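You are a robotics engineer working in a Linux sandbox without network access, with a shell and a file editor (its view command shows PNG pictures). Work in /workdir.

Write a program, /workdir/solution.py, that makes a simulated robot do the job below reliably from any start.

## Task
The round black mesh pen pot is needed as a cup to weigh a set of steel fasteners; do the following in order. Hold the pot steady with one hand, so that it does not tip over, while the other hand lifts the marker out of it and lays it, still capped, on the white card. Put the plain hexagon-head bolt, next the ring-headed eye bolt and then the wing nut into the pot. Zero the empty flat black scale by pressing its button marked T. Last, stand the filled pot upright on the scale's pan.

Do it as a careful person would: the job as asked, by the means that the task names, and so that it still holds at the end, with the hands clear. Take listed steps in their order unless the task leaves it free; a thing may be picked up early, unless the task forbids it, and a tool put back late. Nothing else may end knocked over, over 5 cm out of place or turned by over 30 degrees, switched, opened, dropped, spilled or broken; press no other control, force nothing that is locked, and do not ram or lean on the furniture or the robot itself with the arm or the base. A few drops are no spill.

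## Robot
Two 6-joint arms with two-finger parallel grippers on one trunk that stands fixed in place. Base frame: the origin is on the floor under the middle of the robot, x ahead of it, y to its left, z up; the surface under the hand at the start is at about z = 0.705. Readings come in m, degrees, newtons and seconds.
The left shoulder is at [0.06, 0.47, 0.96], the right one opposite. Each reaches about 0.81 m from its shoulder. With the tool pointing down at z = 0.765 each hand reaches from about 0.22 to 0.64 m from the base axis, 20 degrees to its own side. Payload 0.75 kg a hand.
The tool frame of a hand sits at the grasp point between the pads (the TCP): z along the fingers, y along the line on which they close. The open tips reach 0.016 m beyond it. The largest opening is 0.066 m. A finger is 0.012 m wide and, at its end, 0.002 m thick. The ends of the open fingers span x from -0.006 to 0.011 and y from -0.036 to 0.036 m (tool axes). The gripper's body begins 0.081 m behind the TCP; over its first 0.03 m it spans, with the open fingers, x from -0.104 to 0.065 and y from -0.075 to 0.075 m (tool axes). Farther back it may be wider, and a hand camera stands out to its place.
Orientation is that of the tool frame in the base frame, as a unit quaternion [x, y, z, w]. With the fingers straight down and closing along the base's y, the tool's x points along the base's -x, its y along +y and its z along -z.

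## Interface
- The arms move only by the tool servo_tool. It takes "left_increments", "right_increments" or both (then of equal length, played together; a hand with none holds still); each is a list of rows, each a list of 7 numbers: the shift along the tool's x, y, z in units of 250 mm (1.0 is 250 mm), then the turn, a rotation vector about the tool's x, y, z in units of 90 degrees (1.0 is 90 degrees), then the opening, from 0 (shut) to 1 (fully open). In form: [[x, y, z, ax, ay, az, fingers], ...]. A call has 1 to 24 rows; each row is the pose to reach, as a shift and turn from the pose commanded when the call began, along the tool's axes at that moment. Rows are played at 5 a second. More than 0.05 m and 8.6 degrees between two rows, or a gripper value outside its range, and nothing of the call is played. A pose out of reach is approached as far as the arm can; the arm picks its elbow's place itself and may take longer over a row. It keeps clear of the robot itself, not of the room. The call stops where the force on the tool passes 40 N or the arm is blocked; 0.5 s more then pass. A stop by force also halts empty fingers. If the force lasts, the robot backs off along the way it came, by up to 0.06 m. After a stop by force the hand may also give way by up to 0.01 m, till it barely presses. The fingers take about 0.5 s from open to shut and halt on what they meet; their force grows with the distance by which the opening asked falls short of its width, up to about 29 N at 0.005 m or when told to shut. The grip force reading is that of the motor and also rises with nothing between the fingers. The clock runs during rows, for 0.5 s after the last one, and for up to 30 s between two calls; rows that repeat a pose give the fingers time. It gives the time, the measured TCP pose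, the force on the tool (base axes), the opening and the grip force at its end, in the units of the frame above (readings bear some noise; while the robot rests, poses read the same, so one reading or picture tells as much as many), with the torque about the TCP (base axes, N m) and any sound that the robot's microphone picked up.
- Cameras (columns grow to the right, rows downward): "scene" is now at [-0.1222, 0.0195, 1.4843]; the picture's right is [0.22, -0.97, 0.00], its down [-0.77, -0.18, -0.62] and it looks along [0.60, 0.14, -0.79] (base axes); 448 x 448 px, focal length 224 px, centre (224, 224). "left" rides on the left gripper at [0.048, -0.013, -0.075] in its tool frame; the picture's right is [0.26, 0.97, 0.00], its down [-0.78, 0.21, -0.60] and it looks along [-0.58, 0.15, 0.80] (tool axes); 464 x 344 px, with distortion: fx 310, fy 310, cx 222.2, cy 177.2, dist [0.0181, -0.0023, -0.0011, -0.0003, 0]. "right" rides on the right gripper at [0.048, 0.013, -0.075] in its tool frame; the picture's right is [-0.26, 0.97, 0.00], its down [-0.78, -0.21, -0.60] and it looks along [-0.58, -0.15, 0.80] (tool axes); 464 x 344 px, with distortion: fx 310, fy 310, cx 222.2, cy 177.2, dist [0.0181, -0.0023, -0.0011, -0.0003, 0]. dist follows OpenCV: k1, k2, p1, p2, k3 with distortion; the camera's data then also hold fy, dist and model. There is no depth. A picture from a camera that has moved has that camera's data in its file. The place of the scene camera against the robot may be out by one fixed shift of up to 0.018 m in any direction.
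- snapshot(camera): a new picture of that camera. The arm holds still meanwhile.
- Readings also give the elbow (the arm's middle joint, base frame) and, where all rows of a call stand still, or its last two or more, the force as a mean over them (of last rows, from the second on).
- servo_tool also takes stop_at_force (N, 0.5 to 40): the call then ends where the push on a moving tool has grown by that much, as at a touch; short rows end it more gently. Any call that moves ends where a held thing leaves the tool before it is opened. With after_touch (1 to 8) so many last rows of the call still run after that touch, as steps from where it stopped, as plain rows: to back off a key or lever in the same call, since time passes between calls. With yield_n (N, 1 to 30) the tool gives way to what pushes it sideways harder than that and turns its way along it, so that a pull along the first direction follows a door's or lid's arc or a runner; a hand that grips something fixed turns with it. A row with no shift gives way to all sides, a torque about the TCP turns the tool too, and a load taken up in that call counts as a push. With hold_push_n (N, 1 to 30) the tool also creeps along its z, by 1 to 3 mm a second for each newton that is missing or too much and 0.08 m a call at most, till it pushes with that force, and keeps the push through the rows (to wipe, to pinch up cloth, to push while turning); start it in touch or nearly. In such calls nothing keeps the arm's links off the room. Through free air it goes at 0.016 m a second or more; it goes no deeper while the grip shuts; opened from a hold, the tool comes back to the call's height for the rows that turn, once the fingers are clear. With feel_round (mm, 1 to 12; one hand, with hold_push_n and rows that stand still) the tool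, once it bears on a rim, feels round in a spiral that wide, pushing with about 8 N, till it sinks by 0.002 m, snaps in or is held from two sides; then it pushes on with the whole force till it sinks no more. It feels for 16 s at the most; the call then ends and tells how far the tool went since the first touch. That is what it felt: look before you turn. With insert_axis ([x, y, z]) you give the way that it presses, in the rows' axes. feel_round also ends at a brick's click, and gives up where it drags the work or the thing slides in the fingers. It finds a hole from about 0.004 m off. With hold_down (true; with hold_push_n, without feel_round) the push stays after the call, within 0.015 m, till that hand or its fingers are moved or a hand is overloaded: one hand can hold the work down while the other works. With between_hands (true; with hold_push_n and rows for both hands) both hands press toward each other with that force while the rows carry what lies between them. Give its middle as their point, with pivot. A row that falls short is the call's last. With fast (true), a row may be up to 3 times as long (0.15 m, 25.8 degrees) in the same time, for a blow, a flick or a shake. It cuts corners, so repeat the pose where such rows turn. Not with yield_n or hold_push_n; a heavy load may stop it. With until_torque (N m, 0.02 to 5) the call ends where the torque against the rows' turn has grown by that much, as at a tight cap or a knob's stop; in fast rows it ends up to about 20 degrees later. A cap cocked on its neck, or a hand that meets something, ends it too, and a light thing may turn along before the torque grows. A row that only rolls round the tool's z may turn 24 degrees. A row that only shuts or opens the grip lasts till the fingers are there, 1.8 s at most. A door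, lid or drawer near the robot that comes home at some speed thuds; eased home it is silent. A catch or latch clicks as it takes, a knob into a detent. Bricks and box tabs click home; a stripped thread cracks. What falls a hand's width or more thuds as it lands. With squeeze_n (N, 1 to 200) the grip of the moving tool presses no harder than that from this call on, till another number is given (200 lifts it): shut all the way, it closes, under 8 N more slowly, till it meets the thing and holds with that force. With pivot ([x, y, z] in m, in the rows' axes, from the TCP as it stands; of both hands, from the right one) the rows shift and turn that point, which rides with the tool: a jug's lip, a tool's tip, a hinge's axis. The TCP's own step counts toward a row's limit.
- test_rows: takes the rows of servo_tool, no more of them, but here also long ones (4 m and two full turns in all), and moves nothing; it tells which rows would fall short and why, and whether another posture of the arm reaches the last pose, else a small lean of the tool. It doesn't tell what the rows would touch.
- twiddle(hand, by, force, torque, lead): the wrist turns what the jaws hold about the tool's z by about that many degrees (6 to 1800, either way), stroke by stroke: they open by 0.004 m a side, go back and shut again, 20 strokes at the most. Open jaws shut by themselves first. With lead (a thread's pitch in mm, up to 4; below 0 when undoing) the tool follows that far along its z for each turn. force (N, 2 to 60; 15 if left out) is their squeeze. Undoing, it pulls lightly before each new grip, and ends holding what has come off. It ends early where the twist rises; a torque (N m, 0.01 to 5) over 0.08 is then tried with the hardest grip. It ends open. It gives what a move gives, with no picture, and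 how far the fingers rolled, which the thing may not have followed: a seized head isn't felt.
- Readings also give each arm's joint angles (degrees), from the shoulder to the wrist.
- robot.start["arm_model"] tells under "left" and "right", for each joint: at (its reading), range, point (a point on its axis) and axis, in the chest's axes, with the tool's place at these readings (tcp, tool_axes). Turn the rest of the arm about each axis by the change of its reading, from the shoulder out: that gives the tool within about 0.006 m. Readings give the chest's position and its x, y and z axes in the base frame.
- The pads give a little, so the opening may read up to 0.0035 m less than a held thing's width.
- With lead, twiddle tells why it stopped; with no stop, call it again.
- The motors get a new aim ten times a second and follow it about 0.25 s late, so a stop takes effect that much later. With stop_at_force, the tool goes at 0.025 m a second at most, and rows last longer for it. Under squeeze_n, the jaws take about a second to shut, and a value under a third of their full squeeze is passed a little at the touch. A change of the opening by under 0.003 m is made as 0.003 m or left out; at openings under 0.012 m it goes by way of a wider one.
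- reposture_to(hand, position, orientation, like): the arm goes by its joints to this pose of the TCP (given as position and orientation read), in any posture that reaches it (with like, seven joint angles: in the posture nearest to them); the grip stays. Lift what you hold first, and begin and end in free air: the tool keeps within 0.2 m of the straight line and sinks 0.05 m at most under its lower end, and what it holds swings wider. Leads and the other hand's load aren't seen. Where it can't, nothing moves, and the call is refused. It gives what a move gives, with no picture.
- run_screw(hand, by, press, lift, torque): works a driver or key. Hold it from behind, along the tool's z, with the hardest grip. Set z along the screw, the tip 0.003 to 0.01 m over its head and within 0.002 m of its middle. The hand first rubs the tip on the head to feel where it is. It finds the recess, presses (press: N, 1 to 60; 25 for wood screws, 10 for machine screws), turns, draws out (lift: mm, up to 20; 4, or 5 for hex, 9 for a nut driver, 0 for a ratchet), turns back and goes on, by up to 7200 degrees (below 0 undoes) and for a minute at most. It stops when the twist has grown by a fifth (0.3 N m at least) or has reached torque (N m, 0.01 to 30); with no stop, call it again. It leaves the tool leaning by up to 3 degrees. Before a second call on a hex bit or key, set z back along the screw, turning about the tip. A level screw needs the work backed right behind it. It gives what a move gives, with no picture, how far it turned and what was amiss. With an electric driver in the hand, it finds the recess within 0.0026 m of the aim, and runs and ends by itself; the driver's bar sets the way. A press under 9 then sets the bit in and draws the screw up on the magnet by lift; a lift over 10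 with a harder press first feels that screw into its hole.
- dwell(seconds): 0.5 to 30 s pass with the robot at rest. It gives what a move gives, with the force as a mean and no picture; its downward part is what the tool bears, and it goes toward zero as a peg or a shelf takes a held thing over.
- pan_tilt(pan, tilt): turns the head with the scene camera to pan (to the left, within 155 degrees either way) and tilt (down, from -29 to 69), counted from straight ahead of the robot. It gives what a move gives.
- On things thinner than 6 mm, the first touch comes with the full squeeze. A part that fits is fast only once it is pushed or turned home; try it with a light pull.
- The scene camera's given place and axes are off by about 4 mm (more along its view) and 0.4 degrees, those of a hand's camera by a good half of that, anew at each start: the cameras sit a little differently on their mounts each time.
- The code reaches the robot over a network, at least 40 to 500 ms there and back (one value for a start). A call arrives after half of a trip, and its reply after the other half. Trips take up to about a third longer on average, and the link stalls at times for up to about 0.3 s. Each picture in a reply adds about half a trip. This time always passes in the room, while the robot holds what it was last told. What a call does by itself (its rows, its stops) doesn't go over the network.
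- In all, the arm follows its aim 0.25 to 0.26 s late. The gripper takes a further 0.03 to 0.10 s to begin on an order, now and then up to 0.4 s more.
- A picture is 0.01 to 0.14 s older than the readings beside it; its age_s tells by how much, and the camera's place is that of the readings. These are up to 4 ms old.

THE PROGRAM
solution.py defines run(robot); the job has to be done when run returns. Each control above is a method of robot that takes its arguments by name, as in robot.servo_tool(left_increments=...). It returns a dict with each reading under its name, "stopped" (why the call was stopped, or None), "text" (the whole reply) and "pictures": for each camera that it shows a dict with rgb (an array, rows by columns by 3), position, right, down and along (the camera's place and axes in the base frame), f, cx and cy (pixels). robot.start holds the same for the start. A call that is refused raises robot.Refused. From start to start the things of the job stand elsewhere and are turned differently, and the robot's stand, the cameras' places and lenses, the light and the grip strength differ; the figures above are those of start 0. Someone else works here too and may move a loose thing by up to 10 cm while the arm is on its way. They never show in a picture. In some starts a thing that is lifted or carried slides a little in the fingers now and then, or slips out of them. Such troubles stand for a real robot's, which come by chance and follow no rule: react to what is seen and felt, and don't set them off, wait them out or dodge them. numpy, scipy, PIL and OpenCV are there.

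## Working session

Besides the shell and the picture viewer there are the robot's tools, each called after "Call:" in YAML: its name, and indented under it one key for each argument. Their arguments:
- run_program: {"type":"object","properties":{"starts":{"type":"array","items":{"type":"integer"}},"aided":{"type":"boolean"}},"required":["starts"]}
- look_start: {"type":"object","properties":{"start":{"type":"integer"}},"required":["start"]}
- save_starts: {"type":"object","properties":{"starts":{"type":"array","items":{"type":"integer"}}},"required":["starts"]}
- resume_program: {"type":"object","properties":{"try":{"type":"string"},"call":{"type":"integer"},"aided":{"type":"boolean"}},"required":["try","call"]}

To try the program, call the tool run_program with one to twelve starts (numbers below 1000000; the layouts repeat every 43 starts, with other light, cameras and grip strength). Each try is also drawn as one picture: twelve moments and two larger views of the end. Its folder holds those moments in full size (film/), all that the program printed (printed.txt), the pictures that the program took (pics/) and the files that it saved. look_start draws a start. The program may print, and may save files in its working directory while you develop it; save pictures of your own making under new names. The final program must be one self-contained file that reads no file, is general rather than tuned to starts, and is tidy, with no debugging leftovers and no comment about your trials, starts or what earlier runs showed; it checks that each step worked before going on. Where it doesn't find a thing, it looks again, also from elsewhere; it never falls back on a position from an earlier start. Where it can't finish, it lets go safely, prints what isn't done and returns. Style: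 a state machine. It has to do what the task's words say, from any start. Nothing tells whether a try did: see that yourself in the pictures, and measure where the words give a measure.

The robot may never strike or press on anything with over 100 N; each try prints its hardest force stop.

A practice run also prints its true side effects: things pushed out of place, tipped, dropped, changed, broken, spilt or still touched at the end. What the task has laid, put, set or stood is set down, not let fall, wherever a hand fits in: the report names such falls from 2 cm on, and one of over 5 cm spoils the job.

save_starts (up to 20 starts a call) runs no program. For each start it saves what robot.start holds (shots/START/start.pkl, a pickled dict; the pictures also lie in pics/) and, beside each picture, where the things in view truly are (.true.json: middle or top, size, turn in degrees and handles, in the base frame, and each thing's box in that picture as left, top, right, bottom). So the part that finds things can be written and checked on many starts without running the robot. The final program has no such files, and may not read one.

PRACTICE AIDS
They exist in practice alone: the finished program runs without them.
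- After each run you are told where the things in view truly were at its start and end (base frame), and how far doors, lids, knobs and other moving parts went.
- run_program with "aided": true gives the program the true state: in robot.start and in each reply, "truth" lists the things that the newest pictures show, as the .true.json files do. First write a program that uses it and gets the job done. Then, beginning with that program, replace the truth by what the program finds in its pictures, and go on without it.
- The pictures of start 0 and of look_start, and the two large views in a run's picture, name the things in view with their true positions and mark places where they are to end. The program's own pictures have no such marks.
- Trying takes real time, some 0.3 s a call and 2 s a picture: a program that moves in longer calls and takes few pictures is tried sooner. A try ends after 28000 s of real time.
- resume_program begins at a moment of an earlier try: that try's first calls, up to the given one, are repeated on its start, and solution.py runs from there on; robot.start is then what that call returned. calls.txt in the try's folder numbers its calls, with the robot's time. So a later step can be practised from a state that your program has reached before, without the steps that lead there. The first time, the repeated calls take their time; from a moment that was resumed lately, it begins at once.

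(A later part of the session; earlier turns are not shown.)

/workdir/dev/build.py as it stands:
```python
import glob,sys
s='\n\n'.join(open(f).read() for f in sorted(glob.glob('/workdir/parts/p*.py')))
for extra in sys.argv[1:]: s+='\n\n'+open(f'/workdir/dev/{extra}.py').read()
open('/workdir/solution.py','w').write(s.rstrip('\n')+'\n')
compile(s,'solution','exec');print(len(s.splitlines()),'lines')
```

Call:
run_program:
  starts: [215,216,217,218,219,220,221,222,223,224,225,226]
  aided: false

```text
start 215: the program ran to its end; ended at 533 s after 233 calls; force stops 0; side effects: none; picture: runs/021_start215/film.png
truly, at the start (base frame, m): pen pot middle [0.45, 0.05, 0.754], turned -90.0 degrees; marker middle [0.439, 0.05, 0.768], turned -180.0 degrees; test card middle [0.244, 0.064, 0.706], turned -74.0 degrees; bolt middle [0.324, -0.207, 0.714], turned 158.0 degrees; eye bolt middle [0.39, -0.109, 0.709], turned 131.0 degrees; wing nut middle [0.51, 0.132, 0.715], turned -87.0 degrees; parts scale tare button middle [0.334, 0.225, 0.724], slid to -0.0 (shut 0.0, open 0.002); parts scale pan top [0.438, 0.28, 0.723], turned -90.0 degrees; marker cap middle [0.419, 0.05, 0.816], turned -180.0 degrees; scanner power key middle [0.498, -0.211, 0.775], slid to -0.0 (shut 0.0, open 0.002); scanner scan key middle [0.538, -0.211, 0.775], slid to -0.0 (shut 0.0, open 0.002); red scanner panel middle [0.62, -0.251, 0.755], turned -90.0 degrees; battery latch middle [0.705, -0.206, 0.811], turned to 0.0 degrees (shut 0.0, open 90.0); parts scale middle [0.42, 0.28, 0.714], turned -90.0 degrees; battery pack middle [0.725, -0.206, 0.789], turned -90.0 degrees
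truly, at the end (base frame, m): pen pot middle [0.433, 0.281, 0.772], turned -93.0 degrees; marker middle [0.246, 0.068, 0.716], turned 18.0 degrees; test card middle [0.245, 0.066, 0.706], turned -73.0 degrees; parts scale tare button middle [0.334, 0.225, 0.724], slid to -0.0 (shut 0.0, open 0.002); parts scale middle [0.42, 0.28, 0.714], turned -90.0 degrees; scanner power key middle [0.498, -0.211, 0.775], slid to -0.0 (shut 0.0, open 0.002); scanner scan key middle [0.538, -0.211, 0.775], slid to -0.0 (shut 0.0, open 0.002); lens shutter middle [0.607, -0.376, 0.742], slid to 0.0 (shut 0.0, open 0.034)
truly, parts that move: parts scale tare button slides from 0 (shut) to 2 (open) mm: -0 at the start, -0 to 2 on the way, -0 at the end; scanner power key slides from 0 (shut) to 2 (open) mm: -0 at the start, -0 to -0 on the way, -0 at the end; scanner scan key slides from 0 (shut) to 2 (open) mm: -0 at the start, -0 to -0 on the way, -0 at the end; battery latch turns from 0 (shut) to 90 (open) degrees: 0 at the start, 0 to 0 on the way, 0 at the end; laptop space key slides from 0 (shut) to 2 (open) mm: -0 at the start, -0 to -0 on the way, -0 at the end; laptop lid turns from 0 (shut) to 110 (open) degrees: 110.2 at the start, 110.2 to 110.2 on the way, 110.2 at the end; laptop enter key slides from 0 (shut) to 2 (open) mm: -0 at the start, -0 to -0 on the way, -0 at the end; lens shutter slides from 0 (shut) to 34 (open) mm: 0 at the start, 0 to 0 on the way, 0 at the end
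The job is done.

start 216: the program ran to its end; ended at 490 s after 229 calls; force stops 0; side effects: none; picture: runs/021_start216/film.png
truly, at the start (base frame, m): pen pot middle [0.495, 0.071, 0.754], turned -45.0 degrees; test card middle [0.267, -0.021, 0.706], turned 102.0 degrees; bolt middle [0.457, -0.197, 0.714], turned 160.0 degrees; eye bolt middle [0.425, -0.11, 0.709], turned -158.0 degrees; wing nut middle [0.59, 0.139, 0.715], turned -121.0 degrees; parts scale pan top [0.324, 0.225, 0.723], turned -45.0 degrees; marker cap middle [0.473, 0.049, 0.816], turned -135.0 degrees; parts scale middle [0.311, 0.212, 0.714], turned -45.0 degrees; scanner power key middle [0.713, -0.08, 0.775], slid to -0.0 (shut 0.0, open 0.002)
truly, at the end (base frame, m): pen pot middle [0.329, 0.229, 0.772], turned -37.0 degrees; marker middle [0.26, -0.019, 0.716], turned -166.0 degrees; test card middle [0.269, -0.021, 0.706], turned 102.0 degrees; bolt middle [0.327, 0.226, 0.736], turned 161.0 degrees; eye bolt middle [0.331, 0.229, 0.753], turned -102.0 degrees; wing nut middle [0.338, 0.231, 0.738], turned 178.0 degrees; parts scale tare button middle [0.289, 0.112, 0.724], slid to -0.0 (shut 0.0, open 0.002); parts scale pan top [0.324, 0.225, 0.723], turned -45.0 degrees; laptop space key middle [0.355, 0.561, 0.738], slid to -0.0 (shut 0.0, open 0.002); laptop middle [0.386, 0.553, 0.725], turned -42.0 degrees; laptop lid middle [0.533, 0.671, 0.872], turned to 110.2 degrees (shut 0.0, open 110.0); parts scale middle [0.311, 0.212, 0.714], turned -45.0 degrees
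truly, parts that move: scanner power key slides from 0 (shut) to 2 (open) mm: -0 at the start, -0 to -0 on the way, -0 at the end; laptop space key slides from 0 (shut) to 2 (open) mm: -0 at the start, -0 to -0 on the way, -0 at the end; laptop lid turns from 0 (shut) to 110 (open) degrees: 110.2 at the start, 110.2 to 110.2 on the way, 110.2 at the end; parts scale tare button slides from 0 (shut) to 2 (open) mm: -0 at the start, -0 to 2 on the way, -0 at the end; scanner scan key slides from 0 (shut) to 2 (open) mm: -0 at the start, -0 to -0 on the way, -0 at the end; battery latch turns from 0 (shut) to 90 (open) degrees: 0 at the start, 0 to 0 on the way, 0 at the end; laptop enter key slides from 0 (shut) to 2 (open) mm: -0 at the start, -0 to -0 on the way, -0 at the end; laptop escape key slides from 0 (shut) to 2 (open) mm: -0 at the start, -0 to -0 on the way, -0 at the end
The job is done.

start 217: the program ran to its end; ended at 609 s after 290 calls; force stops 0; side effects: none; picture: runs/021_start217/film.png
truly, at the start (base frame, m): pen pot middle [0.5, -0.1, 0.754], turned -90.0 degrees; marker middle [0.489, -0.1, 0.768], turned -180.0 degrees; test card middle [0.276, -0.151, 0.706], turned 128.0 degrees; bolt middle [0.354, -0.318, 0.714], turned -115.0 degrees; eye bolt middle [0.536, -0.202, 0.709], turned -21.0 degrees; wing nut middle [0.674, -0.153, 0.715], turned 83.0 degrees; parts scale tare button middle [0.384, 0.075, 0.724], slid to -0.0 (shut 0.0, open 0.002); parts scale pan top [0.488, 0.13, 0.723], turned -90.0 degrees; marker cap middle [0.469, -0.1, 0.816], turned -180.0 degrees; parts scale middle [0.47, 0.13, 0.714], turned -90.0 degrees
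truly, at the end (base frame, m): pen pot middle [0.484, 0.119, 0.772], turned -92.0 degrees; marker middle [0.275, -0.147, 0.716], turned 38.0 degrees; test card middle [0.279, -0.149, 0.706], turned 128.0 degrees; bolt middle [0.485, 0.131, 0.735], turned 1.0 degrees; eye bolt middle [0.484, 0.119, 0.753], turned -93.0 degrees; wing nut middle [0.464, 0.108, 0.734], turned 119.0 degrees; parts scale tare button middle [0.384, 0.075, 0.724], slid to -0.0 (shut 0.0, open 0.002); parts scale pan top [0.488, 0.13, 0.723], turned -90.0 degrees; scanner power key middle [0.548, -0.361, 0.775], slid to -0.0 (shut 0.0, open 0.002); scanner scan key middle [0.588, -0.361, 0.775], slid to -0.0 (shut 0.0, open 0.002); marker cap middle [0.307, -0.188, 0.716], turned 38.0 degrees
truly, parts that move: parts scale tare button slides from 0 (shut) to 2 (open) mm: -0 at the start, -0 to 2 on the way, -0 at the end; scanner power key slides from 0 (shut) to 2 (open) mm: -0 at the start, -0 to -0 on the way, -0 at the end; scanner scan key slides from 0 (shut) to 2 (open) mm: -0 at the start, -0 to -0 on the way, -0 at the end; laptop enter key slides from 0 (shut) to 2 (open) mm: -0 at the start, -0 to -0 on the way, -0 at the end; laptop space key slides from 0 (shut) to 2 (open) mm: -0 at the start, -0 to -0 on the way, -0 at the end; laptop lid turns from 0 (shut) to 110 (open) degrees: 110.2 at the start, 110.2 to 110.2 on the way, 110.2 at the end; battery latch turns from 0 (shut) to 90 (open) degrees: 0 at the start, 0 to 0 on the way, 0 at the end; laptop power key slides from 0 (shut) to 2 (open) mm: -0 at the start, -0 to -0 on the way, -0 at the end
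TAKE_MARKER: the marker is not where it was
TAKE_MARKER: the left hand did not get hold of the marker
TAKE_MARKER: the left hand has no way to take the marker beside the other hand
The job is done.

start 218: the program ran to its end; ended at 465 s after 229 calls; force stops 0; side effects: none; picture: runs/021_start218/film.png
truly, at the start (base frame, m): pen pot middle [0.495, 0.071, 0.754], turned -45.0 degrees; test card middle [0.309, -0.087, 0.706], turned -59.0 degrees; bolt middle [0.402, 0.008, 0.714], turned 76.0 degrees; eye bolt middle [0.481, -0.045, 0.709], turned -75.0 degrees; wing nut middle [0.584, 0.167, 0.715], turned 39.0 degrees; parts scale pan top [0.324, 0.225, 0.723], turned -45.0 degrees; parts scale middle [0.311, 0.212, 0.714], turned -45.0 degrees
truly, at the end (base frame, m): pen pot middle [0.325, 0.227, 0.772], turned -35.0 degrees; marker middle [0.304, -0.087, 0.716], turned -147.0 degrees; test card middle [0.311, -0.087, 0.706], turned -59.0 degrees; bolt middle [0.33, 0.234, 0.732], turned -46.0 degrees; eye bolt middle [0.328, 0.235, 0.762], turned 87.0 degrees; wing nut middle [0.313, 0.203, 0.738], turned -30.0 degrees; parts scale tare button middle [0.289, 0.112, 0.724], slid to -0.0 (shut 0.0, open 0.002); parts scale pan top [0.324, 0.225, 0.723], turned -45.0 degrees; laptop space key middle [0.355, 0.561, 0.738], slid to -0.0 (shut 0.0, open 0.002); laptop middle [0.385, 0.553, 0.725], turned -42.0 degrees; laptop lid middle [0.533, 0.671, 0.872], turned to 110.2 degrees (shut 0.0, open 110.0); parts scale middle [0.311, 0.212, 0.714], turned -45.0 degrees
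truly, parts that move: laptop space key slides from 0 (shut) to 2 (open) mm: -0 at the start, -0 to -0 on the way, -0 at the end; laptop lid turns from 0 (shut) to 110 (open) degrees: 110.2 at the start, 110.2 to 110.2 on the way, 110.2 at the end; parts scale tare button slides from 0 (shut) to 2 (open) mm: -0 at the start, -0 to 2 on the way, -0 at the end; scanner power key slides from 0 (shut) to 2 (open) mm: -0 at the start, -0 to -0 on the way, -0 at the end; scanner scan key slides from 0 (shut) to 2 (open) mm: -0 at the start, -0 to -0 on the way, -0 at the end; battery latch turns from 0 (shut) to 90 (open) degrees: 0 at the start, 0 to 0 on the way, 0 at the end; laptop enter key slides from 0 (shut) to 2 (open) mm: -0 at the start, -0 to -0 on the way, -0 at the end; laptop escape key slides from 0 (shut) to 2 (open) mm: -0 at the start, -0 to -0 on the way, -0 at the end
The job is done.

start 219: the program ran to its end; ended at 445 s after 202 calls; force stops 1, the hardest at 40 N; side effects: none; picture: runs/021_start219/film.png
truly, at the start (base frame, m): pen pot middle [0.495, 0.071, 0.754], turned -45.0 degrees; test card middle [0.36, 0.009, 0.706], turned 121.0 degrees; bolt middle [0.502, -0.167, 0.714], turned -59.0 degrees; eye bolt middle [0.603, -0.105, 0.709], turned -87.0 degrees; wing nut middle [0.63, 0.196, 0.715], turned -122.0 degrees; parts scale pan top [0.324, 0.225, 0.723], turned -45.0 degrees; marker cap middle [0.473, 0.049, 0.816], turned -135.0 degrees; parts scale middle [0.311, 0.212, 0.714], turned -45.0 degrees; laptop enter key middle [0.483, 0.496, 0.738], slid to -0.0 (shut 0.0, open 0.002); scanner power key middle [0.713, -0.08, 0.775], slid to -0.0 (shut 0.0, open 0.002); laptop middle [0.386,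 0.553, 0.725], turned -42.0 degrees
truly, at the end (base frame, m): pen pot middle [0.5, 0.07, 0.754], turned -42.0 degrees; marker middle [0.358, 0.017, 0.716], turned -149.0 degrees; test card middle [0.361, 0.012, 0.706], turned 121.0 degrees; bolt middle [0.501, 0.07, 0.718], turned 96.0 degrees; eye bolt middle [0.501, 0.071, 0.735], turned 172.0 degrees; wing nut middle [0.694, 0.126, 0.71], turned -83.0 degrees; parts scale pan top [0.324, 0.225, 0.723], turned -45.0 degrees; laptop space key middle [0.355, 0.561, 0.738], slid to -0.0 (shut 0.0, open 0.002); laptop middle [0.386, 0.553, 0.725], turned -42.0 degrees; laptop enter key middle [0.483, 0.496, 0.738], slid to -0.0 (shut 0.0, open 0.002); laptop lid middle [0.533, 0.671, 0.872], turned to 110.2 degrees (shut 0.0, open 110.0); parts scale middle [0.311, 0.212, 0.714], turned -45.0 degrees
truly, parts that move: laptop enter key slides from 0 (shut) to 2 (open) mm: -0 at the start, -0 to -0 on the way, -0 at the end; scanner power key slides from 0 (shut) to 2 (open) mm: -0 at the start, -0 to -0 on the way, -0 at the end; laptop space key slides from 0 (shut) to 2 (open) mm: -0 at the start, -0 to -0 on the way, -0 at the end; laptop lid turns from 0 (shut) to 110 (open) degrees: 110.2 at the start, 110.2 to 110.2 on the way, 110.2 at the end; parts scale tare button slides from 0 (shut) to 2 (open) mm: -0 at the start, -0 to -0 on the way, -0 at the end; scanner scan key slides from 0 (shut) to 2 (open) mm: -0 at the start, -0 to -0 on the way, -0 at the end; battery latch turns from 0 (shut) to 90 (open) degrees: 0 at the start, 0 to 0 on the way, 0 at the end; laptop power key slides from 0 (shut) to 2 (open) mm: -0 at the start, -0 to -0 on the way, -0 at the end
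PICK_FASTENER: the left arm has stopped: stopped in row 1 (left hand): the force on the tool passed its limit at 40 N (the readings are from after the stop); the commanded pose is now the measured one
PICK_FASTENER: neither hand can bring the wing nut to the pot
PICK_FASTENER: neither hand can bring the wing nut to the pot
PICK_FASTENER: neither hand can bring the wing nut to the pot
PICK_FASTENER: neither hand can bring the wing nut to the pot
PICK_FASTENER: neither hand can bring the wing nut to the pot
PICK_FASTENER: neither hand can bring the wing nut to the pot
PICK_FASTENER: neither hand can bring the wing nut to the pot
PICK_FASTENER: neither hand can bring the wing nut to the pot
Not done: the wing nut is not in the pot; the scale is not zeroed; the pot is not on the scale

start 220: the program ran to its end; ended at 1334 s after 563 calls; force stops 1, the hardest at 40 N; side effects: none; picture: runs/021_start220/film.png
truly, at the start (base frame, m): pen pot middle [0.45, -0.05, 0.754], turned -90.0 degrees; test card middle [0.258, 0.015, 0.706], turned -90.0 degrees; bolt middle [0.272, -0.291, 0.714], turned -174.0 degrees; eye bolt middle [0.428, -0.15, 0.709], turned 19.0 degrees; wing nut middle [0.619, -0.105, 0.715], turned -55.0 degrees; parts scale tare button middle [0.334, 0.125, 0.724], slid to -0.0 (shut 0.0, open 0.002); parts scale pan top [0.438, 0.18, 0.723], turned -90.0 degrees; marker cap middle [0.419, -0.05, 0.816], turned -180.0 degrees; scanner power key middle [0.498, -0.311, 0.775], slid to -0.0 (shut 0.0, open 0.002); scanner scan key middle [0.538, -0.311, 0.775], slid to -0.0 (shut 0.0, open 0.002); parts scale middle [0.42, 0.18, 0.714], turned -90.0 degrees
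truly, at the end (base frame, m): pen pot middle [0.446, -0.052, 0.754], turned -86.0 degrees; marker middle [0.259, 0.008, 0.716], turned -15.0 degrees; test card middle [0.262, 0.013, 0.706], turned -91.0 degrees; bolt middle [0.448, -0.055, 0.715], turned 58.0 degrees; eye bolt middle [0.445, -0.052, 0.736], turned -39.0 degrees; wing nut middle [0.427, -0.036, 0.735], turned 53.0 degrees; parts scale tare button middle [0.334, 0.125, 0.724], slid to -0.0 (shut 0.0, open 0.002); parts scale pan top [0.438, 0.18, 0.723], turned -90.0 degrees; lens shutter middle [0.607, -0.476, 0.742], slid to 0.0 (shut 0.0, open 0.034); parts scale middle [0.42, 0.18, 0.714], turned -90.0 degrees; red scanner panel middle [0.62, -0.351, 0.755], turned -90.0 degrees
truly, parts that move: parts scale tare button slides from 0 (shut) to 2 (open) mm: -0 at the start, -0 to -0 on the way, -0 at the end; scanner power key slides from 0 (shut) to 2 (open) mm: -0 at the start, -0 to -0 on the way, -0 at the end; scanner scan key slides from 0 (shut) to 2 (open) mm: -0 at the start, -0 to -0 on the way, -0 at the end; laptop enter key slides from 0 (shut) to 2 (open) mm: -0 at the start, -0 to -0 on the way, -0 at the end; laptop power key slides from 0 (shut) to 2 (open) mm: -0 at the start, -0 to -0 on the way, -0 at the end; battery latch turns from 0 (shut) to 90 (open) degrees: 0 at the start, 0 to 0 on the way, 0 at the end; lens shutter slides from 0 (shut) to 34 (open) mm: 0 at the start, 0 to 0 on the way, 0 at the end; turntable plate turns from 0 (shut) to 360 (open) degrees: 0 at the start, 0 to 0 on the way, 0 at the end
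PICK_FASTENER: the right arm has stopped: stopped in row 1 (right hand): the force on the tool passed its limit at 40 N (the readings are from after the stop); the commanded pose is now the measured one
CHECK_FASTENER: the wing nut lies beside the pot
FIND_FASTENER: the wing nut cannot be found
FIND_FASTENER: the wing nut cannot be found
FIND_FASTENER: the wing nut cannot be found
FIND_FASTENER: the wing nut cannot be found
FIND_FASTENER: the wing nut cannot be found
FIND_FASTENER: the wing nut cannot be found
FIND_FASTENER: the wing nut cannot be found
FIND_FASTENER: the wing nut cannot be found
Not done: the wing nut is not in the pot; the scale is not zeroed; the pot is not on the scale

start 221: the program ran to its end; ended at 557 s after 232 calls; force stops 0; side effects: none; picture: runs/021_start221/film.png
truly, at the start (base frame, m): pen pot middle [0.45, -0.05, 0.754], turned -90.0 degrees; marker middle [0.439, -0.05, 0.768], turned -180.0 degrees; test card middle [0.244, -0.031, 0.706], turned 149.0 degrees; bolt middle [0.279, -0.151, 0.714], turned -51.0 degrees; eye bolt middle [0.525, -0.173, 0.709], turned -122.0 degrees; wing nut middle [0.517, 0.02, 0.715], turned 148.0 degrees; parts scale tare button middle [0.334, 0.125, 0.724], slid to -0.0 (shut 0.0, open 0.002); parts scale pan top [0.438, 0.18, 0.723], turned -90.0 degrees; marker cap middle [0.419, -0.05, 0.816], turned -180.0 degrees; parts scale middle [0.42, 0.18, 0.714], turned -90.0 degrees; scanner power key middle [0.498, -0.311, 0.775], slid to -0.0 (shut 0.0, open 0.002); scanner scan key middle [0.538, -0.311, 0.775], slid to -0.0 (shut 0.0, open 0.002)
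truly, at the end (base frame, m): pen pot middle [0.443, 0.171, 0.772], turned -93.0 degrees; marker middle [0.237, -0.036, 0.716], turned 60.0 degrees; test card middle [0.24, -0.037, 0.706], turned 148.0 degrees; bolt middle [0.449, 0.172, 0.736], turned 8.0 degrees; eye bolt middle [0.444, 0.172, 0.754], turned -73.0 degrees; wing nut middle [0.454, 0.157, 0.733], turned 16.0 degrees; parts scale tare button middle [0.334, 0.125, 0.724], slid to -0.0 (shut 0.0, open 0.002); parts scale pan top [0.438, 0.18, 0.723], turned -90.0 degrees; lens shutter middle [0.607, -0.476, 0.742], slid to 0.0 (shut 0.0, open 0.034); parts scale middle [0.42, 0.18, 0.714], turned -90.0 degrees
truly, parts that move: parts scale tare button slides from 0 (shut) to 2 (open) mm: -0 at the start, -0 to 2 on the way, -0 at the end; scanner power key slides from 0 (shut) to 2 (open) mm: -0 at the start, -0 to -0 on the way, -0 at the end; scanner scan key slides from 0 (shut) to 2 (open) mm: -0 at the start, -0 to -0 on the way, -0 at the end; laptop space key slides from 0 (shut) to 2 (open) mm: -0 at the start, -0 to -0 on the way, -0 at the end; battery latch turns from 0 (shut) to 90 (open) degrees: 0 at the start, 0 to 0 on the way, 0 at the end; laptop lid turns from 0 (shut) to 110 (open) degrees: 110.2 at the start, 110.2 to 110.2 on the way, 110.2 at the end; laptop enter key slides from 0 (shut) to 2 (open) mm: -0 at the start, -0 to -0 on the way, -0 at the end; lens shutter slides from 0 (shut) to 34 (open) mm: 0 at the start, 0 to 0 on the way, 0 at the end
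INSERT_FASTENER: the pot is not seen in its place
The job is done.

start 222: the program ran to its end; ended at 554 s after 256 calls; force stops 0; side effects: none; picture: runs/021_start222/film.png
truly, at the start (base frame, m): pen pot middle [0.495, 0.071, 0.754], turned -45.0 degrees; test card middle [0.31, -0.066, 0.706], turned -123.0 degrees; bolt middle [0.445, -0.083, 0.714], turned -6.0 degrees; eye bolt middle [0.623, -0.186, 0.709], turned -86.0 degrees; wing nut middle [0.535, 0.206, 0.715], turned -48.0 degrees; parts scale pan top [0.324, 0.225, 0.723], turned -45.0 degrees; marker cap middle [0.473, 0.049, 0.816], turned -135.0 degrees; parts scale middle [0.311, 0.212, 0.714], turned -45.0 degrees; laptop enter key middle [0.483, 0.496, 0.738], slid to -0.0 (shut 0.0, open 0.002); laptop middle [0.386, 0.553, 0.725], turned -42.0 degrees; laptop space key middle [0.355, 0.561, 0.738], slid to -0.0 (shut 0.0, open 0.002); scanner power key middle [0.713, -0.08, 0.775], slid to -0.0 (shut 0.0, open 0.002)
truly, at the end (base frame, m): pen pot middle [0.321, 0.225, 0.772], turned -51.0 degrees; marker middle [0.318, -0.056, 0.716], turned -18.0 degrees; test card middle [0.311, -0.065, 0.706], turned -123.0 degrees; bolt middle [0.33, 0.223, 0.736], turned 63.0 degrees; eye bolt middle [0.318, 0.23, 0.754], turned 28.0 degrees; wing nut middle [0.292, 0.22, 0.748], turned 108.0 degrees; parts scale tare button middle [0.289, 0.112, 0.724], slid to -0.0 (shut 0.0, open 0.002); parts scale pan top [0.324, 0.225, 0.723], turned -45.0 degrees; laptop space key middle [0.355, 0.561, 0.738], slid to -0.0 (shut 0.0, open 0.002); laptop middle [0.386, 0.553, 0.725], turned -42.0 degrees; laptop enter key middle [0.483, 0.496, 0.738], slid to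 -0.0 (shut 0.0, open 0.002); laptop lid middle [0.533, 0.671, 0.872], turned to 110.2 degrees (shut 0.0, open 110.0); parts scale middle [0.311, 0.212, 0.714], turned -45.0 degrees
truly, parts that move: laptop enter key slides from 0 (shut) to 2 (open) mm: -0 at the start, -0 to -0 on the way, -0 at the end; laptop space key slides from 0 (shut) to 2 (open) mm: -0 at the start, -0 to -0 on the way, -0 at the end; scanner power key slides from 0 (shut) to 2 (open) mm: -0 at the start, -0 to -0 on the way, -0 at the end; laptop lid turns from 0 (shut) to 110 (open) degrees: 110.2 at the start, 110.2 to 110.2 on the way, 110.2 at the end; laptop power key slides from 0 (shut) to 2 (open) mm: -0 at the start, -0 to -0 on the way, -0 at the end; parts scale tare button slides from 0 (shut) to 2 (open) mm: -0 at the start, -0 to 2 on the way, -0 at the end; scanner scan key slides from 0 (shut) to 2 (open) mm: -0 at the start, -0 to -0 on the way, -0 at the end; battery latch turns from 0 (shut) to 90 (open) degrees: 0 at the start, 0 to 0 on the way, 0 at the end
The job is done.

start 223: the program ran to its end; ended at 618 s after 286 calls; force stops 0; side effects: none; picture: runs/021_start223/film.png
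truly, at the start (base frame, m): pen pot middle [0.45, 0.05, 0.754], turned -90.0 degrees; marker middle [0.439, 0.05, 0.768], turned -180.0 degrees; test card middle [0.243, 0.065, 0.706], turned 103.0 degrees; bolt middle [0.336, 0.069, 0.714], turned -63.0 degrees; eye bolt middle [0.37, -0.173, 0.709], turned -70.0 degrees; wing nut middle [0.686, 0.193, 0.715], turned 10.0 degrees; parts scale tare button middle [0.334, 0.225, 0.724], slid to -0.0 (shut 0.0, open 0.002); parts scale pan top [0.438, 0.28, 0.723], turned -90.0 degrees; marker cap middle [0.419, 0.05, 0.816], turned -180.0 degrees; scanner power key middle [0.498, -0.211, 0.775], slid to -0.0 (shut 0.0, open 0.002); parts scale middle [0.42, 0.28, 0.714], turned -90.0 degrees; scanner scan key middle [0.538, -0.211, 0.775], slid to -0.0 (shut 0.0, open 0.002)
truly, at the end (base frame, m): pen pot middle [0.438, 0.279, 0.772], turned -93.0 degrees; marker middle [0.246, 0.069, 0.716], turned 14.0 degrees; test card middle [0.248, 0.07, 0.706], turned 104.0 degrees; eye bolt middle [0.437, 0.278, 0.753], turned 0.0 degrees; parts scale tare button middle [0.334, 0.225, 0.724], slid to -0.0 (shut 0.0, open 0.002); parts scale middle [0.42, 0.28, 0.714], turned -90.0 degrees; scanner power key middle [0.498, -0.211, 0.775], slid to -0.0 (shut 0.0, open 0.002); lens shutter middle [0.607, -0.376, 0.742], slid to 0.0 (shut 0.0, open 0.034)
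truly, parts that move: parts scale tare button slides from 0 (shut) to 2 (open) mm: -0 at the start, -0 to 2 on the way, -0 at the end; scanner power key slides from 0 (shut) to 2 (open) mm: -0 at the start, -0 to -0 on the way, -0 at the end; scanner scan key slides from 0 (shut) to 2 (open) mm: -0 at the start, -0 to -0 on the way, -0 at the end; battery latch turns from 0 (shut) to 90 (open) degrees: 0 at the start, 0 to 0 on the way, 0 at the end; laptop space key slides from 0 (shut) to 2 (open) mm: -0 at the start, -0 to -0 on the way, -0 at the end; laptop lid turns from 0 (shut) to 110 (open) degrees: 110.2 at the start, 110.2 to 110.2 on the way, 110.2 at the end; laptop power key slides from 0 (shut) to 2 (open) mm: -0 at the start, -0 to -0 on the way, -0 at the end; monitor power key slides from 0 (shut) to 2 (open) mm: -0 at the start, -0 to -0 on the way, -0 at the end
PICK_FASTENER: the bolt is not seen in its place
PICK_FASTENER: the right arm has stopped: stopped in row 7 (right hand): the held thing left the tool; the commanded pose is now the measured one
The job is done.

start 224: the program ran to its end; ended at 569 s after 260 calls; force stops 0; side effects: none; picture: runs/021_start224/film.png
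truly, at the start (base frame, m): pen pot middle [0.45, -0.05, 0.754], turned -90.0 degrees; marker middle [0.439, -0.05, 0.768], turned -180.0 degrees; test card middle [0.273, 0.011, 0.706], turned 85.0 degrees; bolt middle [0.295, -0.119, 0.714], turned 72.0 degrees; eye bolt middle [0.399, -0.202, 0.709], turned -25.0 degrees; wing nut middle [0.537, -0.042, 0.715], turned -93.0 degrees; parts scale tare button middle [0.334, 0.125, 0.724], slid to -0.0 (shut 0.0, open 0.002); parts scale pan top [0.438, 0.18, 0.723], turned -90.0 degrees; marker cap middle [0.419, -0.05, 0.816], turned -180.0 degrees; parts scale middle [0.42, 0.18, 0.714], turned -90.0 degrees; scanner power key middle [0.498, -0.311, 0.775], slid to -0.0 (shut 0.0, open 0.002); scanner scan key middle [0.538, -0.311, 0.775], slid to -0.0 (shut 0.0, open 0.002)
truly, at the end (base frame, m): pen pot middle [0.436, 0.179, 0.772], turned -88.0 degrees; marker middle [0.271, 0.005, 0.716], turned -5.0 degrees; test card middle [0.274, 0.013, 0.706], turned 86.0 degrees; parts scale middle [0.42, 0.18, 0.714], turned -90.0 degrees; lens shutter middle [0.607, -0.476, 0.742], slid to 0.0 (shut 0.0, open 0.034)
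truly, parts that move: parts scale tare button slides from 0 (shut) to 2 (open) mm: -0 at the start, -0 to 2 on the way, -0 at the end; scanner power key slides from 0 (shut) to 2 (open) mm: -0 at the start, -0 to -0 on the way, -0 at the end; scanner scan key slides from 0 (shut) to 2 (open) mm: -0 at the start, -0 to -0 on the way, -0 at the end; laptop space key slides from 0 (shut) to 2 (open) mm: -0 at the start, -0 to -0 on the way, -0 at the end; battery latch turns from 0 (shut) to 90 (open) degrees: 0 at the start, 0 to 0 on the way, 0 at the end; laptop lid turns from 0 (shut) to 110 (open) degrees: 110.2 at the start, 110.2 to 110.2 on the way, 110.2 at the end; laptop enter key slides from 0 (shut) to 2 (open) mm: -0 at the start, -0 to -0 on the way, -0 at the end; lens shutter slides from 0 (shut) to 34 (open) mm: 0 at the start, 0 to 0 on the way, 0 at the end
INSERT_FASTENER: the pot is not seen in its place
The job is done.

start 225: the program ran to its end; ended at 602 s after 239 calls; force stops 0; side effects: none; picture: runs/021_start225/film.png
truly, at the start (base frame, m): pen pot middle [0.495, 0.071, 0.754], turned -45.0 degrees; test card middle [0.337, -0.016, 0.706], turned -133.0 degrees; bolt middle [0.376, -0.139, 0.714], turned 137.0 degrees; eye bolt middle [0.561, -0.158, 0.709], turned -67.0 degrees; wing nut middle [0.668, 0.157, 0.715], turned 78.0 degrees; parts scale pan top [0.324, 0.225, 0.723], turned -45.0 degrees; parts scale middle [0.311, 0.212, 0.714], turned -45.0 degrees
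truly, at the end (base frame, m): pen pot middle [0.328, 0.225, 0.772], turned -34.0 degrees; marker middle [0.33, -0.008, 0.716], turned 170.0 degrees; test card middle [0.339, -0.014, 0.706], turned -134.0 degrees; bolt middle [0.329, 0.227, 0.736], turned 29.0 degrees; eye bolt middle [0.324, 0.229, 0.759], turned 111.0 degrees; wing nut middle [0.334, 0.199, 0.745], turned 15.0 degrees; parts scale tare button middle [0.289, 0.112, 0.724], slid to -0.0 (shut 0.0, open 0.002); parts scale pan top [0.324, 0.225, 0.723], turned -45.0 degrees; laptop space key middle [0.355, 0.561, 0.738], slid to -0.0 (shut 0.0, open 0.002); laptop middle [0.386, 0.553, 0.725], turned -42.0 degrees; laptop lid middle [0.533, 0.671, 0.872], turned to 110.2 degrees (shut 0.0, open 110.0); parts scale middle [0.311, 0.212, 0.714], turned -45.0 degrees
truly, parts that move: laptop space key slides from 0 (shut) to 2 (open) mm: -0 at the start, -0 to -0 on the way, -0 at the end; laptop lid turns from 0 (shut) to 110 (open) degrees: 110.2 at the start, 110.2 to 110.2 on the way, 110.2 at the end; laptop power key slides from 0 (shut) to 2 (open) mm: -0 at the start, -0 to -0 on the way, -0 at the end; parts scale tare button slides from 0 (shut) to 2 (open) mm: -0 at the start, -0 to 2 on the way, -0 at the end; scanner power key slides from 0 (shut) to 2 (open) mm: -0 at the start, -0 to -0 on the way, -0 at the end; scanner scan key slides from 0 (shut) to 2 (open) mm: -0 at the start, -0 to -0 on the way, -0 at the end; battery latch turns from 0 (shut) to 90 (open) degrees: 0 at the start, 0 to 0 on the way, 0 at the end; laptop enter key slides from 0 (shut) to 2 (open) mm: -0 at the start, -0 to -0 on the way, -0 at the end
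The job is done.

start 226: the program ran to its end; ended at 542 s after 249 calls; force stops 0; side effects: none; picture: runs/021_start226/film.png
truly, at the start (base frame, m): pen pot middle [0.495, 0.071, 0.754], turned -45.0 degrees; test card middle [0.38, -0.03, 0.706], turned 45.0 degrees; bolt middle [0.577, -0.198, 0.714], turned 66.0 degrees; eye bolt middle [0.542, -0.012, 0.709], turned 15.0 degrees; wing nut middle [0.602, 0.253, 0.715], turned 39.0 degrees; parts scale pan top [0.324, 0.225, 0.723], turned -45.0 degrees; parts scale middle [0.311, 0.212, 0.714], turned -45.0 degrees; laptop enter key middle [0.483, 0.496, 0.738], slid to -0.0 (shut 0.0, open 0.002); scanner power key middle [0.713, -0.08, 0.775], slid to -0.0 (shut 0.0, open 0.002)
truly, at the end (base frame, m): pen pot middle [0.322, 0.228, 0.772], turned -33.0 degrees; marker middle [0.388, -0.022, 0.718], turned 61.0 degrees; test card middle [0.387, -0.03, 0.706], turned 45.0 degrees; bolt middle [0.33, 0.236, 0.732], turned -33.0 degrees; eye bolt middle [0.325, 0.229, 0.755], turned -83.0 degrees; wing nut middle [0.317, 0.205, 0.737], turned 160.0 degrees; parts scale tare button middle [0.289, 0.112, 0.724], slid to -0.0 (shut 0.0, open 0.002); parts scale pan top [0.324, 0.225, 0.723], turned -45.0 degrees; laptop space key middle [0.355, 0.561, 0.738], slid to -0.0 (shut 0.0, open 0.002); laptop middle [0.386, 0.553, 0.725], turned -42.0 degrees; laptop lid middle [0.533, 0.671, 0.872], turned to 110.2 degrees (shut 0.0, open 110.0); parts scale middle [0.311, 0.212, 0.714], turned -45.0 degrees
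truly, parts that move: laptop enter key slides from 0 (shut) to 2 (open) mm: -0 at the start, -0 to -0 on the way, -0 at the end; scanner power key slides from 0 (shut) to 2 (open) mm: -0 at the start, -0 to -0 on the way, -0 at the end; laptop space key slides from 0 (shut) to 2 (open) mm: -0 at the start, -0 to -0 on the way, -0 at the end; laptop lid turns from 0 (shut) to 110 (open) degrees: 110.2 at the start, 110.2 to 110.2 on the way, 110.2 at the end; parts scale tare button slides from 0 (shut) to 2 (open) mm: -0 at the start, -0 to 2 on the way, -0 at the end; scanner scan key slides from 0 (shut) to 2 (open) mm: -0 at the start, -0 to -0 on the way, -0 at the end; battery latch turns from 0 (shut) to 90 (open) degrees: 0 at the start, 0 to 0 on the way, 0 at the end; laptop power key slides from 0 (shut) to 2 (open) mm: -0 at the start, -0 to -0 on the way, -0 at the end
The job is done.
```

```bash
cd /workdir/runs/021_start219; ls; ls pics | tail -12; ls film; tail -42 calls.txt | tr '\n' ';'; cat pics/$(ls pics | grep json | tail -1) | head -c 900
```

```text
calls.txt
film
film.png
pics
printed.txt
solution.py
225_left.json
225_left.png
227_left.json
227_left.png
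229_left.json
229_left.png
231_left.json
231_left.png
234_left.json
234_left.png
236_left.json
236_left.png
00_0s.png
01_18s.png
02_42s.png
03_80s.png
04_110s.png
05_151s.png
06_181s.png
07_228s.png
08_275s.png
09_332s.png
10_368s.png
11_445s.png
161 362.3 s snapshot;162 368.1 s servo_tool;163 369.9 s servo_tool;164 371.1 s servo_tool;165 371.1 s snapshot;166 372.8 s servo_tool;167 374.2 s servo_tool;168 375.6 s servo_tool;169 376.8 s servo_tool;170 378.0 s servo_tool;171 378.9 s servo_tool;172 380.5 s servo_tool;173 381.9 s servo_tool;174 383.3 s servo_tool;175 384.7 s servo_tool;176 385.8 s servo_tool;177 388.3 s servo_tool;178 391.9 s servo_tool;179 392.0 s snapshot;180 397.1 s servo_tool;181 401.5 s servo_tool;182 401.5 s snapshot;183 406.4 s servo_tool;184 409.8 s servo_tool;185 409.9 s snapshot;186 413.6 s servo_tool;187 413.7 s snapshot;188 417.3 s servo_tool;189 417.4 s snapshot;190 420.4 s servo_tool;191 420.5 s snapshot;192 423.9 s servo_tool;193 424.0 s snapshot;194 427.1 s servo_tool;195 427.1 s snapshot;196 430.6 s servo_tool;197 430.7 s snapshot;198 434.1 s servo_tool;199 434.2 s snapshot;200 437.6 s servo_tool;201 437.6 s snapshot;202 444.6 s servo_tool;{"position": [0.6356, 0.1468, 0.929], "right": [-0.6366, -0.7695, -0.049], "down": [-0.7645, 0.6382, -0.0907], "along": [0.1011, -0.0203, -0.9947], "f": 310.0, "cx": 222.2, "cy": 177.2, "fy": 310.0, "dist": [0.0181, -0.0023, -0.0011, -0.0003, 0], "model": "radial", "age_s": 0.081}
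```

View /workdir/runs/021_start219/film.png

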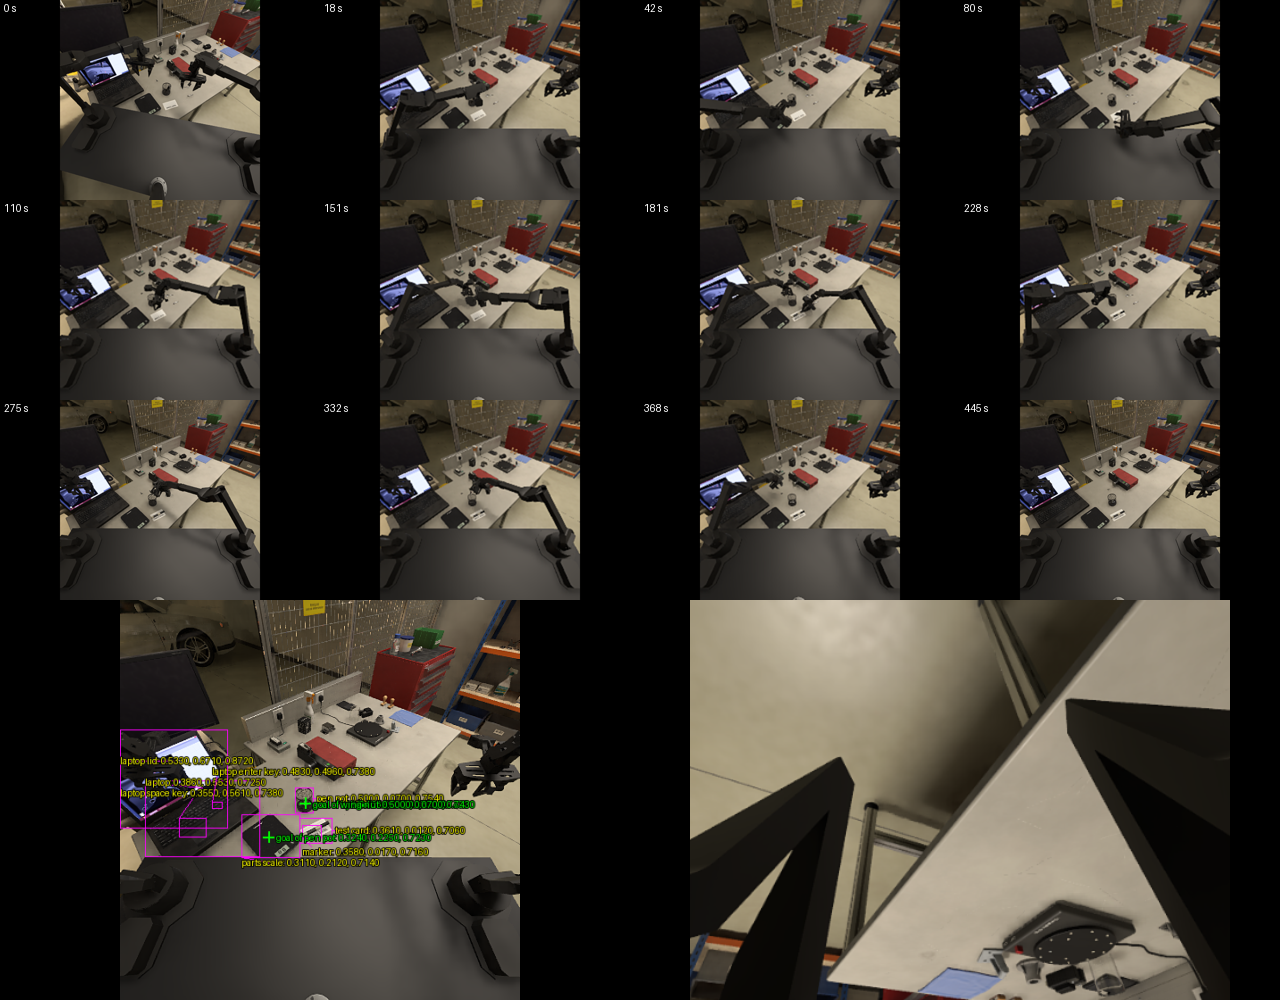

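```bash
cd /workdir; python3 dev/build.py harness; sed -n 160,215p runs/021_start220/calls.txt | tr '\n' ';' | sed 's/servo_tool/m/g; s/snapshot/P/g'
```

```text
2385 lines
160 358.2 s m;161 359.5 s m;162 360.7 s m;163 361.9 s m;164 363.0 s m;165 364.8 s m;166 366.0 s m;167 367.3 s m;168 368.3 s m;169 369.9 s m;170 372.4 s m;171 378.2 s m;172 379.8 s m;173 381.1 s m;174 381.2 s P;175 382.5 s m;176 384.8 s m;177 384.9 s P;178 386.4 s m;179 388.8 s m;180 391.5 s m;181 391.7 s P;182 395.4 s m;183 395.5 s P;184 400.4 s m;185 400.5 s P;186 406.6 s m;187 409.1 s m;188 409.2 s P;189 412.6 s m;190 412.7 s P;191 416.4 s m;192 416.5 s P;193 419.3 s m;194 419.4 s P;195 423.4 s m;196 423.6 s P;197 427.0 s m;198 427.1 s P;199 431.4 s m;200 431.6 s P;201 435.4 s m;202 435.6 s P;203 439.1 s m;204 439.2 s P;205 445.5 s m;206 446.7 s m;207 446.8 s P;208 451.3 s m;209 451.4 s P;210 454.1 s m;211 454.2 s P;212 458.1 s m;213 458.2 s P;214 462.2 s m;215 462.3 s P;
```

Call:
run_program:
  starts: [219,220,217]
  aided: true

```text
start 219: the program ran to its end; ended at 494 s after 233 calls; force stops 0; side effects: none; picture: runs/022_start219/film.png
truly, at the start (base frame, m): pen pot middle [0.495, 0.071, 0.754], turned -45.0 degrees; test card middle [0.36, 0.009, 0.706], turned 121.0 degrees; bolt middle [0.502, -0.167, 0.714], turned -59.0 degrees; eye bolt middle [0.603, -0.105, 0.709], turned -87.0 degrees; wing nut middle [0.63, 0.196, 0.715], turned -122.0 degrees; parts scale pan top [0.324, 0.225, 0.723], turned -45.0 degrees; marker cap middle [0.473, 0.049, 0.816], turned -135.0 degrees; parts scale middle [0.311, 0.212, 0.714], turned -45.0 degrees; laptop enter key middle [0.483, 0.496, 0.738], slid to -0.0 (shut 0.0, open 0.002); scanner power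 key middle [0.713, -0.08, 0.775], slid to -0.0 (shut 0.0, open 0.002); laptop middle [0.386, 0.553, 0.725], turned -42.0 degrees
truly, at the end (base frame, m): pen pot middle [0.326, 0.225, 0.772], turned -41.0 degrees; marker middle [0.353, 0.015, 0.716], turned -150.0 degrees; test card middle [0.363, 0.013, 0.706], turned 121.0 degrees; bolt middle [0.329, 0.214, 0.755], turned -92.0 degrees; eye bolt middle [0.325, 0.226, 0.753], turned -130.0 degrees; parts scale tare button middle [0.289, 0.112, 0.724], slid to -0.0 (shut 0.0, open 0.002); parts scale pan top [0.324, 0.225, 0.723], turned -45.0 degrees; laptop space key middle [0.355, 0.561, 0.738], slid to -0.0 (shut 0.0, open 0.002); laptop middle [0.386, 0.553, 0.725], turned -42.0 degrees; laptop enter key middle [0.483, 0.496, 0.738], slid to -0.0 (shut 0.0, open 0.002); laptop lid middle [0.533, 0.671, 0.872], turned to 110.2 degrees (shut 0.0, open 110.0); parts scale middle [0.311, 0.212, 0.714], turned -45.0 degrees
truly, parts that move: laptop enter key slides from 0 (shut) to 2 (open) mm: -0 at the start, -0 to -0 on the way, -0 at the end; scanner power key slides from 0 (shut) to 2 (open) mm: -0 at the start, -0 to -0 on the way, -0 at the end; laptop space key slides from 0 (shut) to 2 (open) mm: -0 at the start, -0 to -0 on the way, -0 at the end; laptop lid turns from 0 (shut) to 110 (open) degrees: 110.2 at the start, 110.2 to 110.2 on the way, 110.2 at the end; parts scale tare button slides from 0 (shut) to 2 (open) mm: -0 at the start, -0 to 2 on the way, -0 at the end; scanner scan key slides from 0 (shut) to 2 (open) mm: -0 at the start, -0 to -0 on the way, -0 at the end; battery latch turns from 0 (shut) to 90 (open) degrees: 0 at the start, 0 to 0 on the way, 0 at the end; laptop power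 key slides from 0 (shut) to 2 (open) mm: -0 at the start, -0 to -0 on the way, -0 at the end
The job is done.
calls 234 pics 49 cpu 42 moves 0

start 220: the program ran to its end; ended at 523 s after 241 calls; force stops 1, the hardest at 40 N; side effects: none; picture: runs/022_start220/film.png
truly, at the start (base frame, m): pen pot middle [0.45, -0.05, 0.754], turned -90.0 degrees; test card middle [0.258, 0.015, 0.706], turned -90.0 degrees; bolt middle [0.272, -0.291, 0.714], turned -174.0 degrees; eye bolt middle [0.428, -0.15, 0.709], turned 19.0 degrees; wing nut middle [0.619, -0.105, 0.715], turned -55.0 degrees; parts scale tare button middle [0.334, 0.125, 0.724], slid to -0.0 (shut 0.0, open 0.002); parts scale pan top [0.438, 0.18, 0.723], turned -90.0 degrees; marker cap middle [0.419, -0.05, 0.816], turned -180.0 degrees; scanner power key middle [0.498, -0.311, 0.775], slid to -0.0 (shut 0.0, open 0.002); scanner scan key middle [0.538, -0.311, 0.775], slid to -0.0 (shut 0.0, open 0.002); parts scale middle [0.42, 0.18, 0.714], turned -90.0 degrees
truly, at the end (base frame, m): pen pot middle [0.437, 0.18, 0.772], turned -94.0 degrees; marker middle [0.261, 0.006, 0.716], turned -15.0 degrees; test card middle [0.26, 0.015, 0.706], turned -88.0 degrees; parts scale tare button middle [0.334, 0.125, 0.724], slid to -0.0 (shut 0.0, open 0.002); parts scale pan top [0.438, 0.18, 0.723], turned -90.0 degrees; lens shutter middle [0.607, -0.476, 0.742], slid to 0.0 (shut 0.0, open 0.034); parts scale middle [0.42, 0.18, 0.714], turned -90.0 degrees; red scanner panel middle [0.62, -0.351, 0.755], turned -90.0 degrees
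truly, parts that move: parts scale tare button slides from 0 (shut) to 2 (open) mm: -0 at the start, -0 to 2 on the way, -0 at the end; scanner power key slides from 0 (shut) to 2 (open) mm: -0 at the start, -0 to -0 on the way, -0 at the end; scanner scan key slides from 0 (shut) to 2 (open) mm: -0 at the start, -0 to -0 on the way, -0 at the end; laptop enter key slides from 0 (shut) to 2 (open) mm: -0 at the start, -0 to -0 on the way, -0 at the end; laptop power key slides from 0 (shut) to 2 (open) mm: -0 at the start, -0 to -0 on the way, -0 at the end; battery latch turns from 0 (shut) to 90 (open) degrees: 0 at the start, 0 to 0 on the way, 0 at the end; laptop space key slides from 0 (shut) to 2 (open) mm: -0 at the start, -0 to -0 on the way, -0 at the end; lens shutter slides from 0 (shut) to 34 (open) mm: 0 at the start, 0 to 0 on the way, 0 at the end
PICK_FASTENER: the eye bolt is not seen in its place
PICK_FASTENER: the right arm has stopped: stopped in row 1 (right hand): the force on the tool passed its limit at 40 N (the readings are from after the stop); the commanded pose is now the measured one
The job is done.
calls 242 pics 50 cpu 72 moves 0

start 217: the program ran to its end; ended at 540 s after 266 calls; force stops 0; side effects: none; picture: runs/022_start217/film.png
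truly, at the start (base frame, m): pen pot middle [0.5, -0.1, 0.754], turned -90.0 degrees; marker middle [0.489, -0.1, 0.768], turned -180.0 degrees; test card middle [0.276, -0.151, 0.706], turned 128.0 degrees; bolt middle [0.354, -0.318, 0.714], turned -115.0 degrees; eye bolt middle [0.536, -0.202, 0.709], turned -21.0 degrees; wing nut middle [0.674, -0.153, 0.715], turned 83.0 degrees; parts scale tare button middle [0.384, 0.075, 0.724], slid to -0.0 (shut 0.0, open 0.002); parts scale pan top [0.488, 0.13, 0.723], turned -90.0 degrees; marker cap middle [0.469, -0.1, 0.816], turned -180.0 degrees; parts scale middle [0.47, 0.13, 0.714], turned -90.0 degrees
truly, at the end (base frame, m): pen pot middle [0.498, 0.126, 0.772], turned -103.0 degrees; marker middle [0.27, -0.152, 0.716], turned 7.0 degrees; test card middle [0.279, -0.152, 0.706], turned 132.0 degrees; bolt middle [0.5, 0.127, 0.736], turned 69.0 degrees; eye bolt middle [0.499, 0.13, 0.754], turned -21.0 degrees; wing nut middle [0.481, 0.108, 0.734], turned 101.0 degrees; parts scale tare button middle [0.384, 0.075, 0.724], slid to -0.0 (shut 0.0, open 0.002); parts scale pan top [0.488, 0.13, 0.723], turned -90.0 degrees; scanner power key middle [0.548, -0.361, 0.775], slid to -0.0 (shut 0.0, open 0.002); scanner scan key middle [0.588, -0.361, 0.775], slid to -0.0 (shut 0.0, open 0.002)
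truly, parts that move: parts scale tare button slides from 0 (shut) to 2 (open) mm: -0 at the start, -0 to 2 on the way, -0 at the end; scanner power key slides from 0 (shut) to 2 (open) mm: -0 at the start, -0 to -0 on the way, -0 at the end; scanner scan key slides from 0 (shut) to 2 (open) mm: -0 at the start, -0 to -0 on the way, -0 at the end; laptop space key slides from 0 (shut) to 2 (open) mm: -0 at the start, -0 to -0 on the way, -0 at the end; laptop enter key slides from 0 (shut) to 2 (open) mm: -0 at the start, -0 to -0 on the way, -0 at the end; laptop lid turns from 0 (shut) to 110 (open) degrees: 110.2 at the start, 110.2 to 110.2 on the way, 110.2 at the end; battery latch turns from 0 (shut) to 90 (open) degrees: 0 at the start, 0 to 0 on the way, 0 at the end; laptop power key slides from 0 (shut) to 2 (open) mm: -0 at the start, -0 to -0 on the way, -0 at the end
TAKE_MARKER: the marker is not where it was
The job is done.
calls 267 pics 51 cpu 47 moves 0
```

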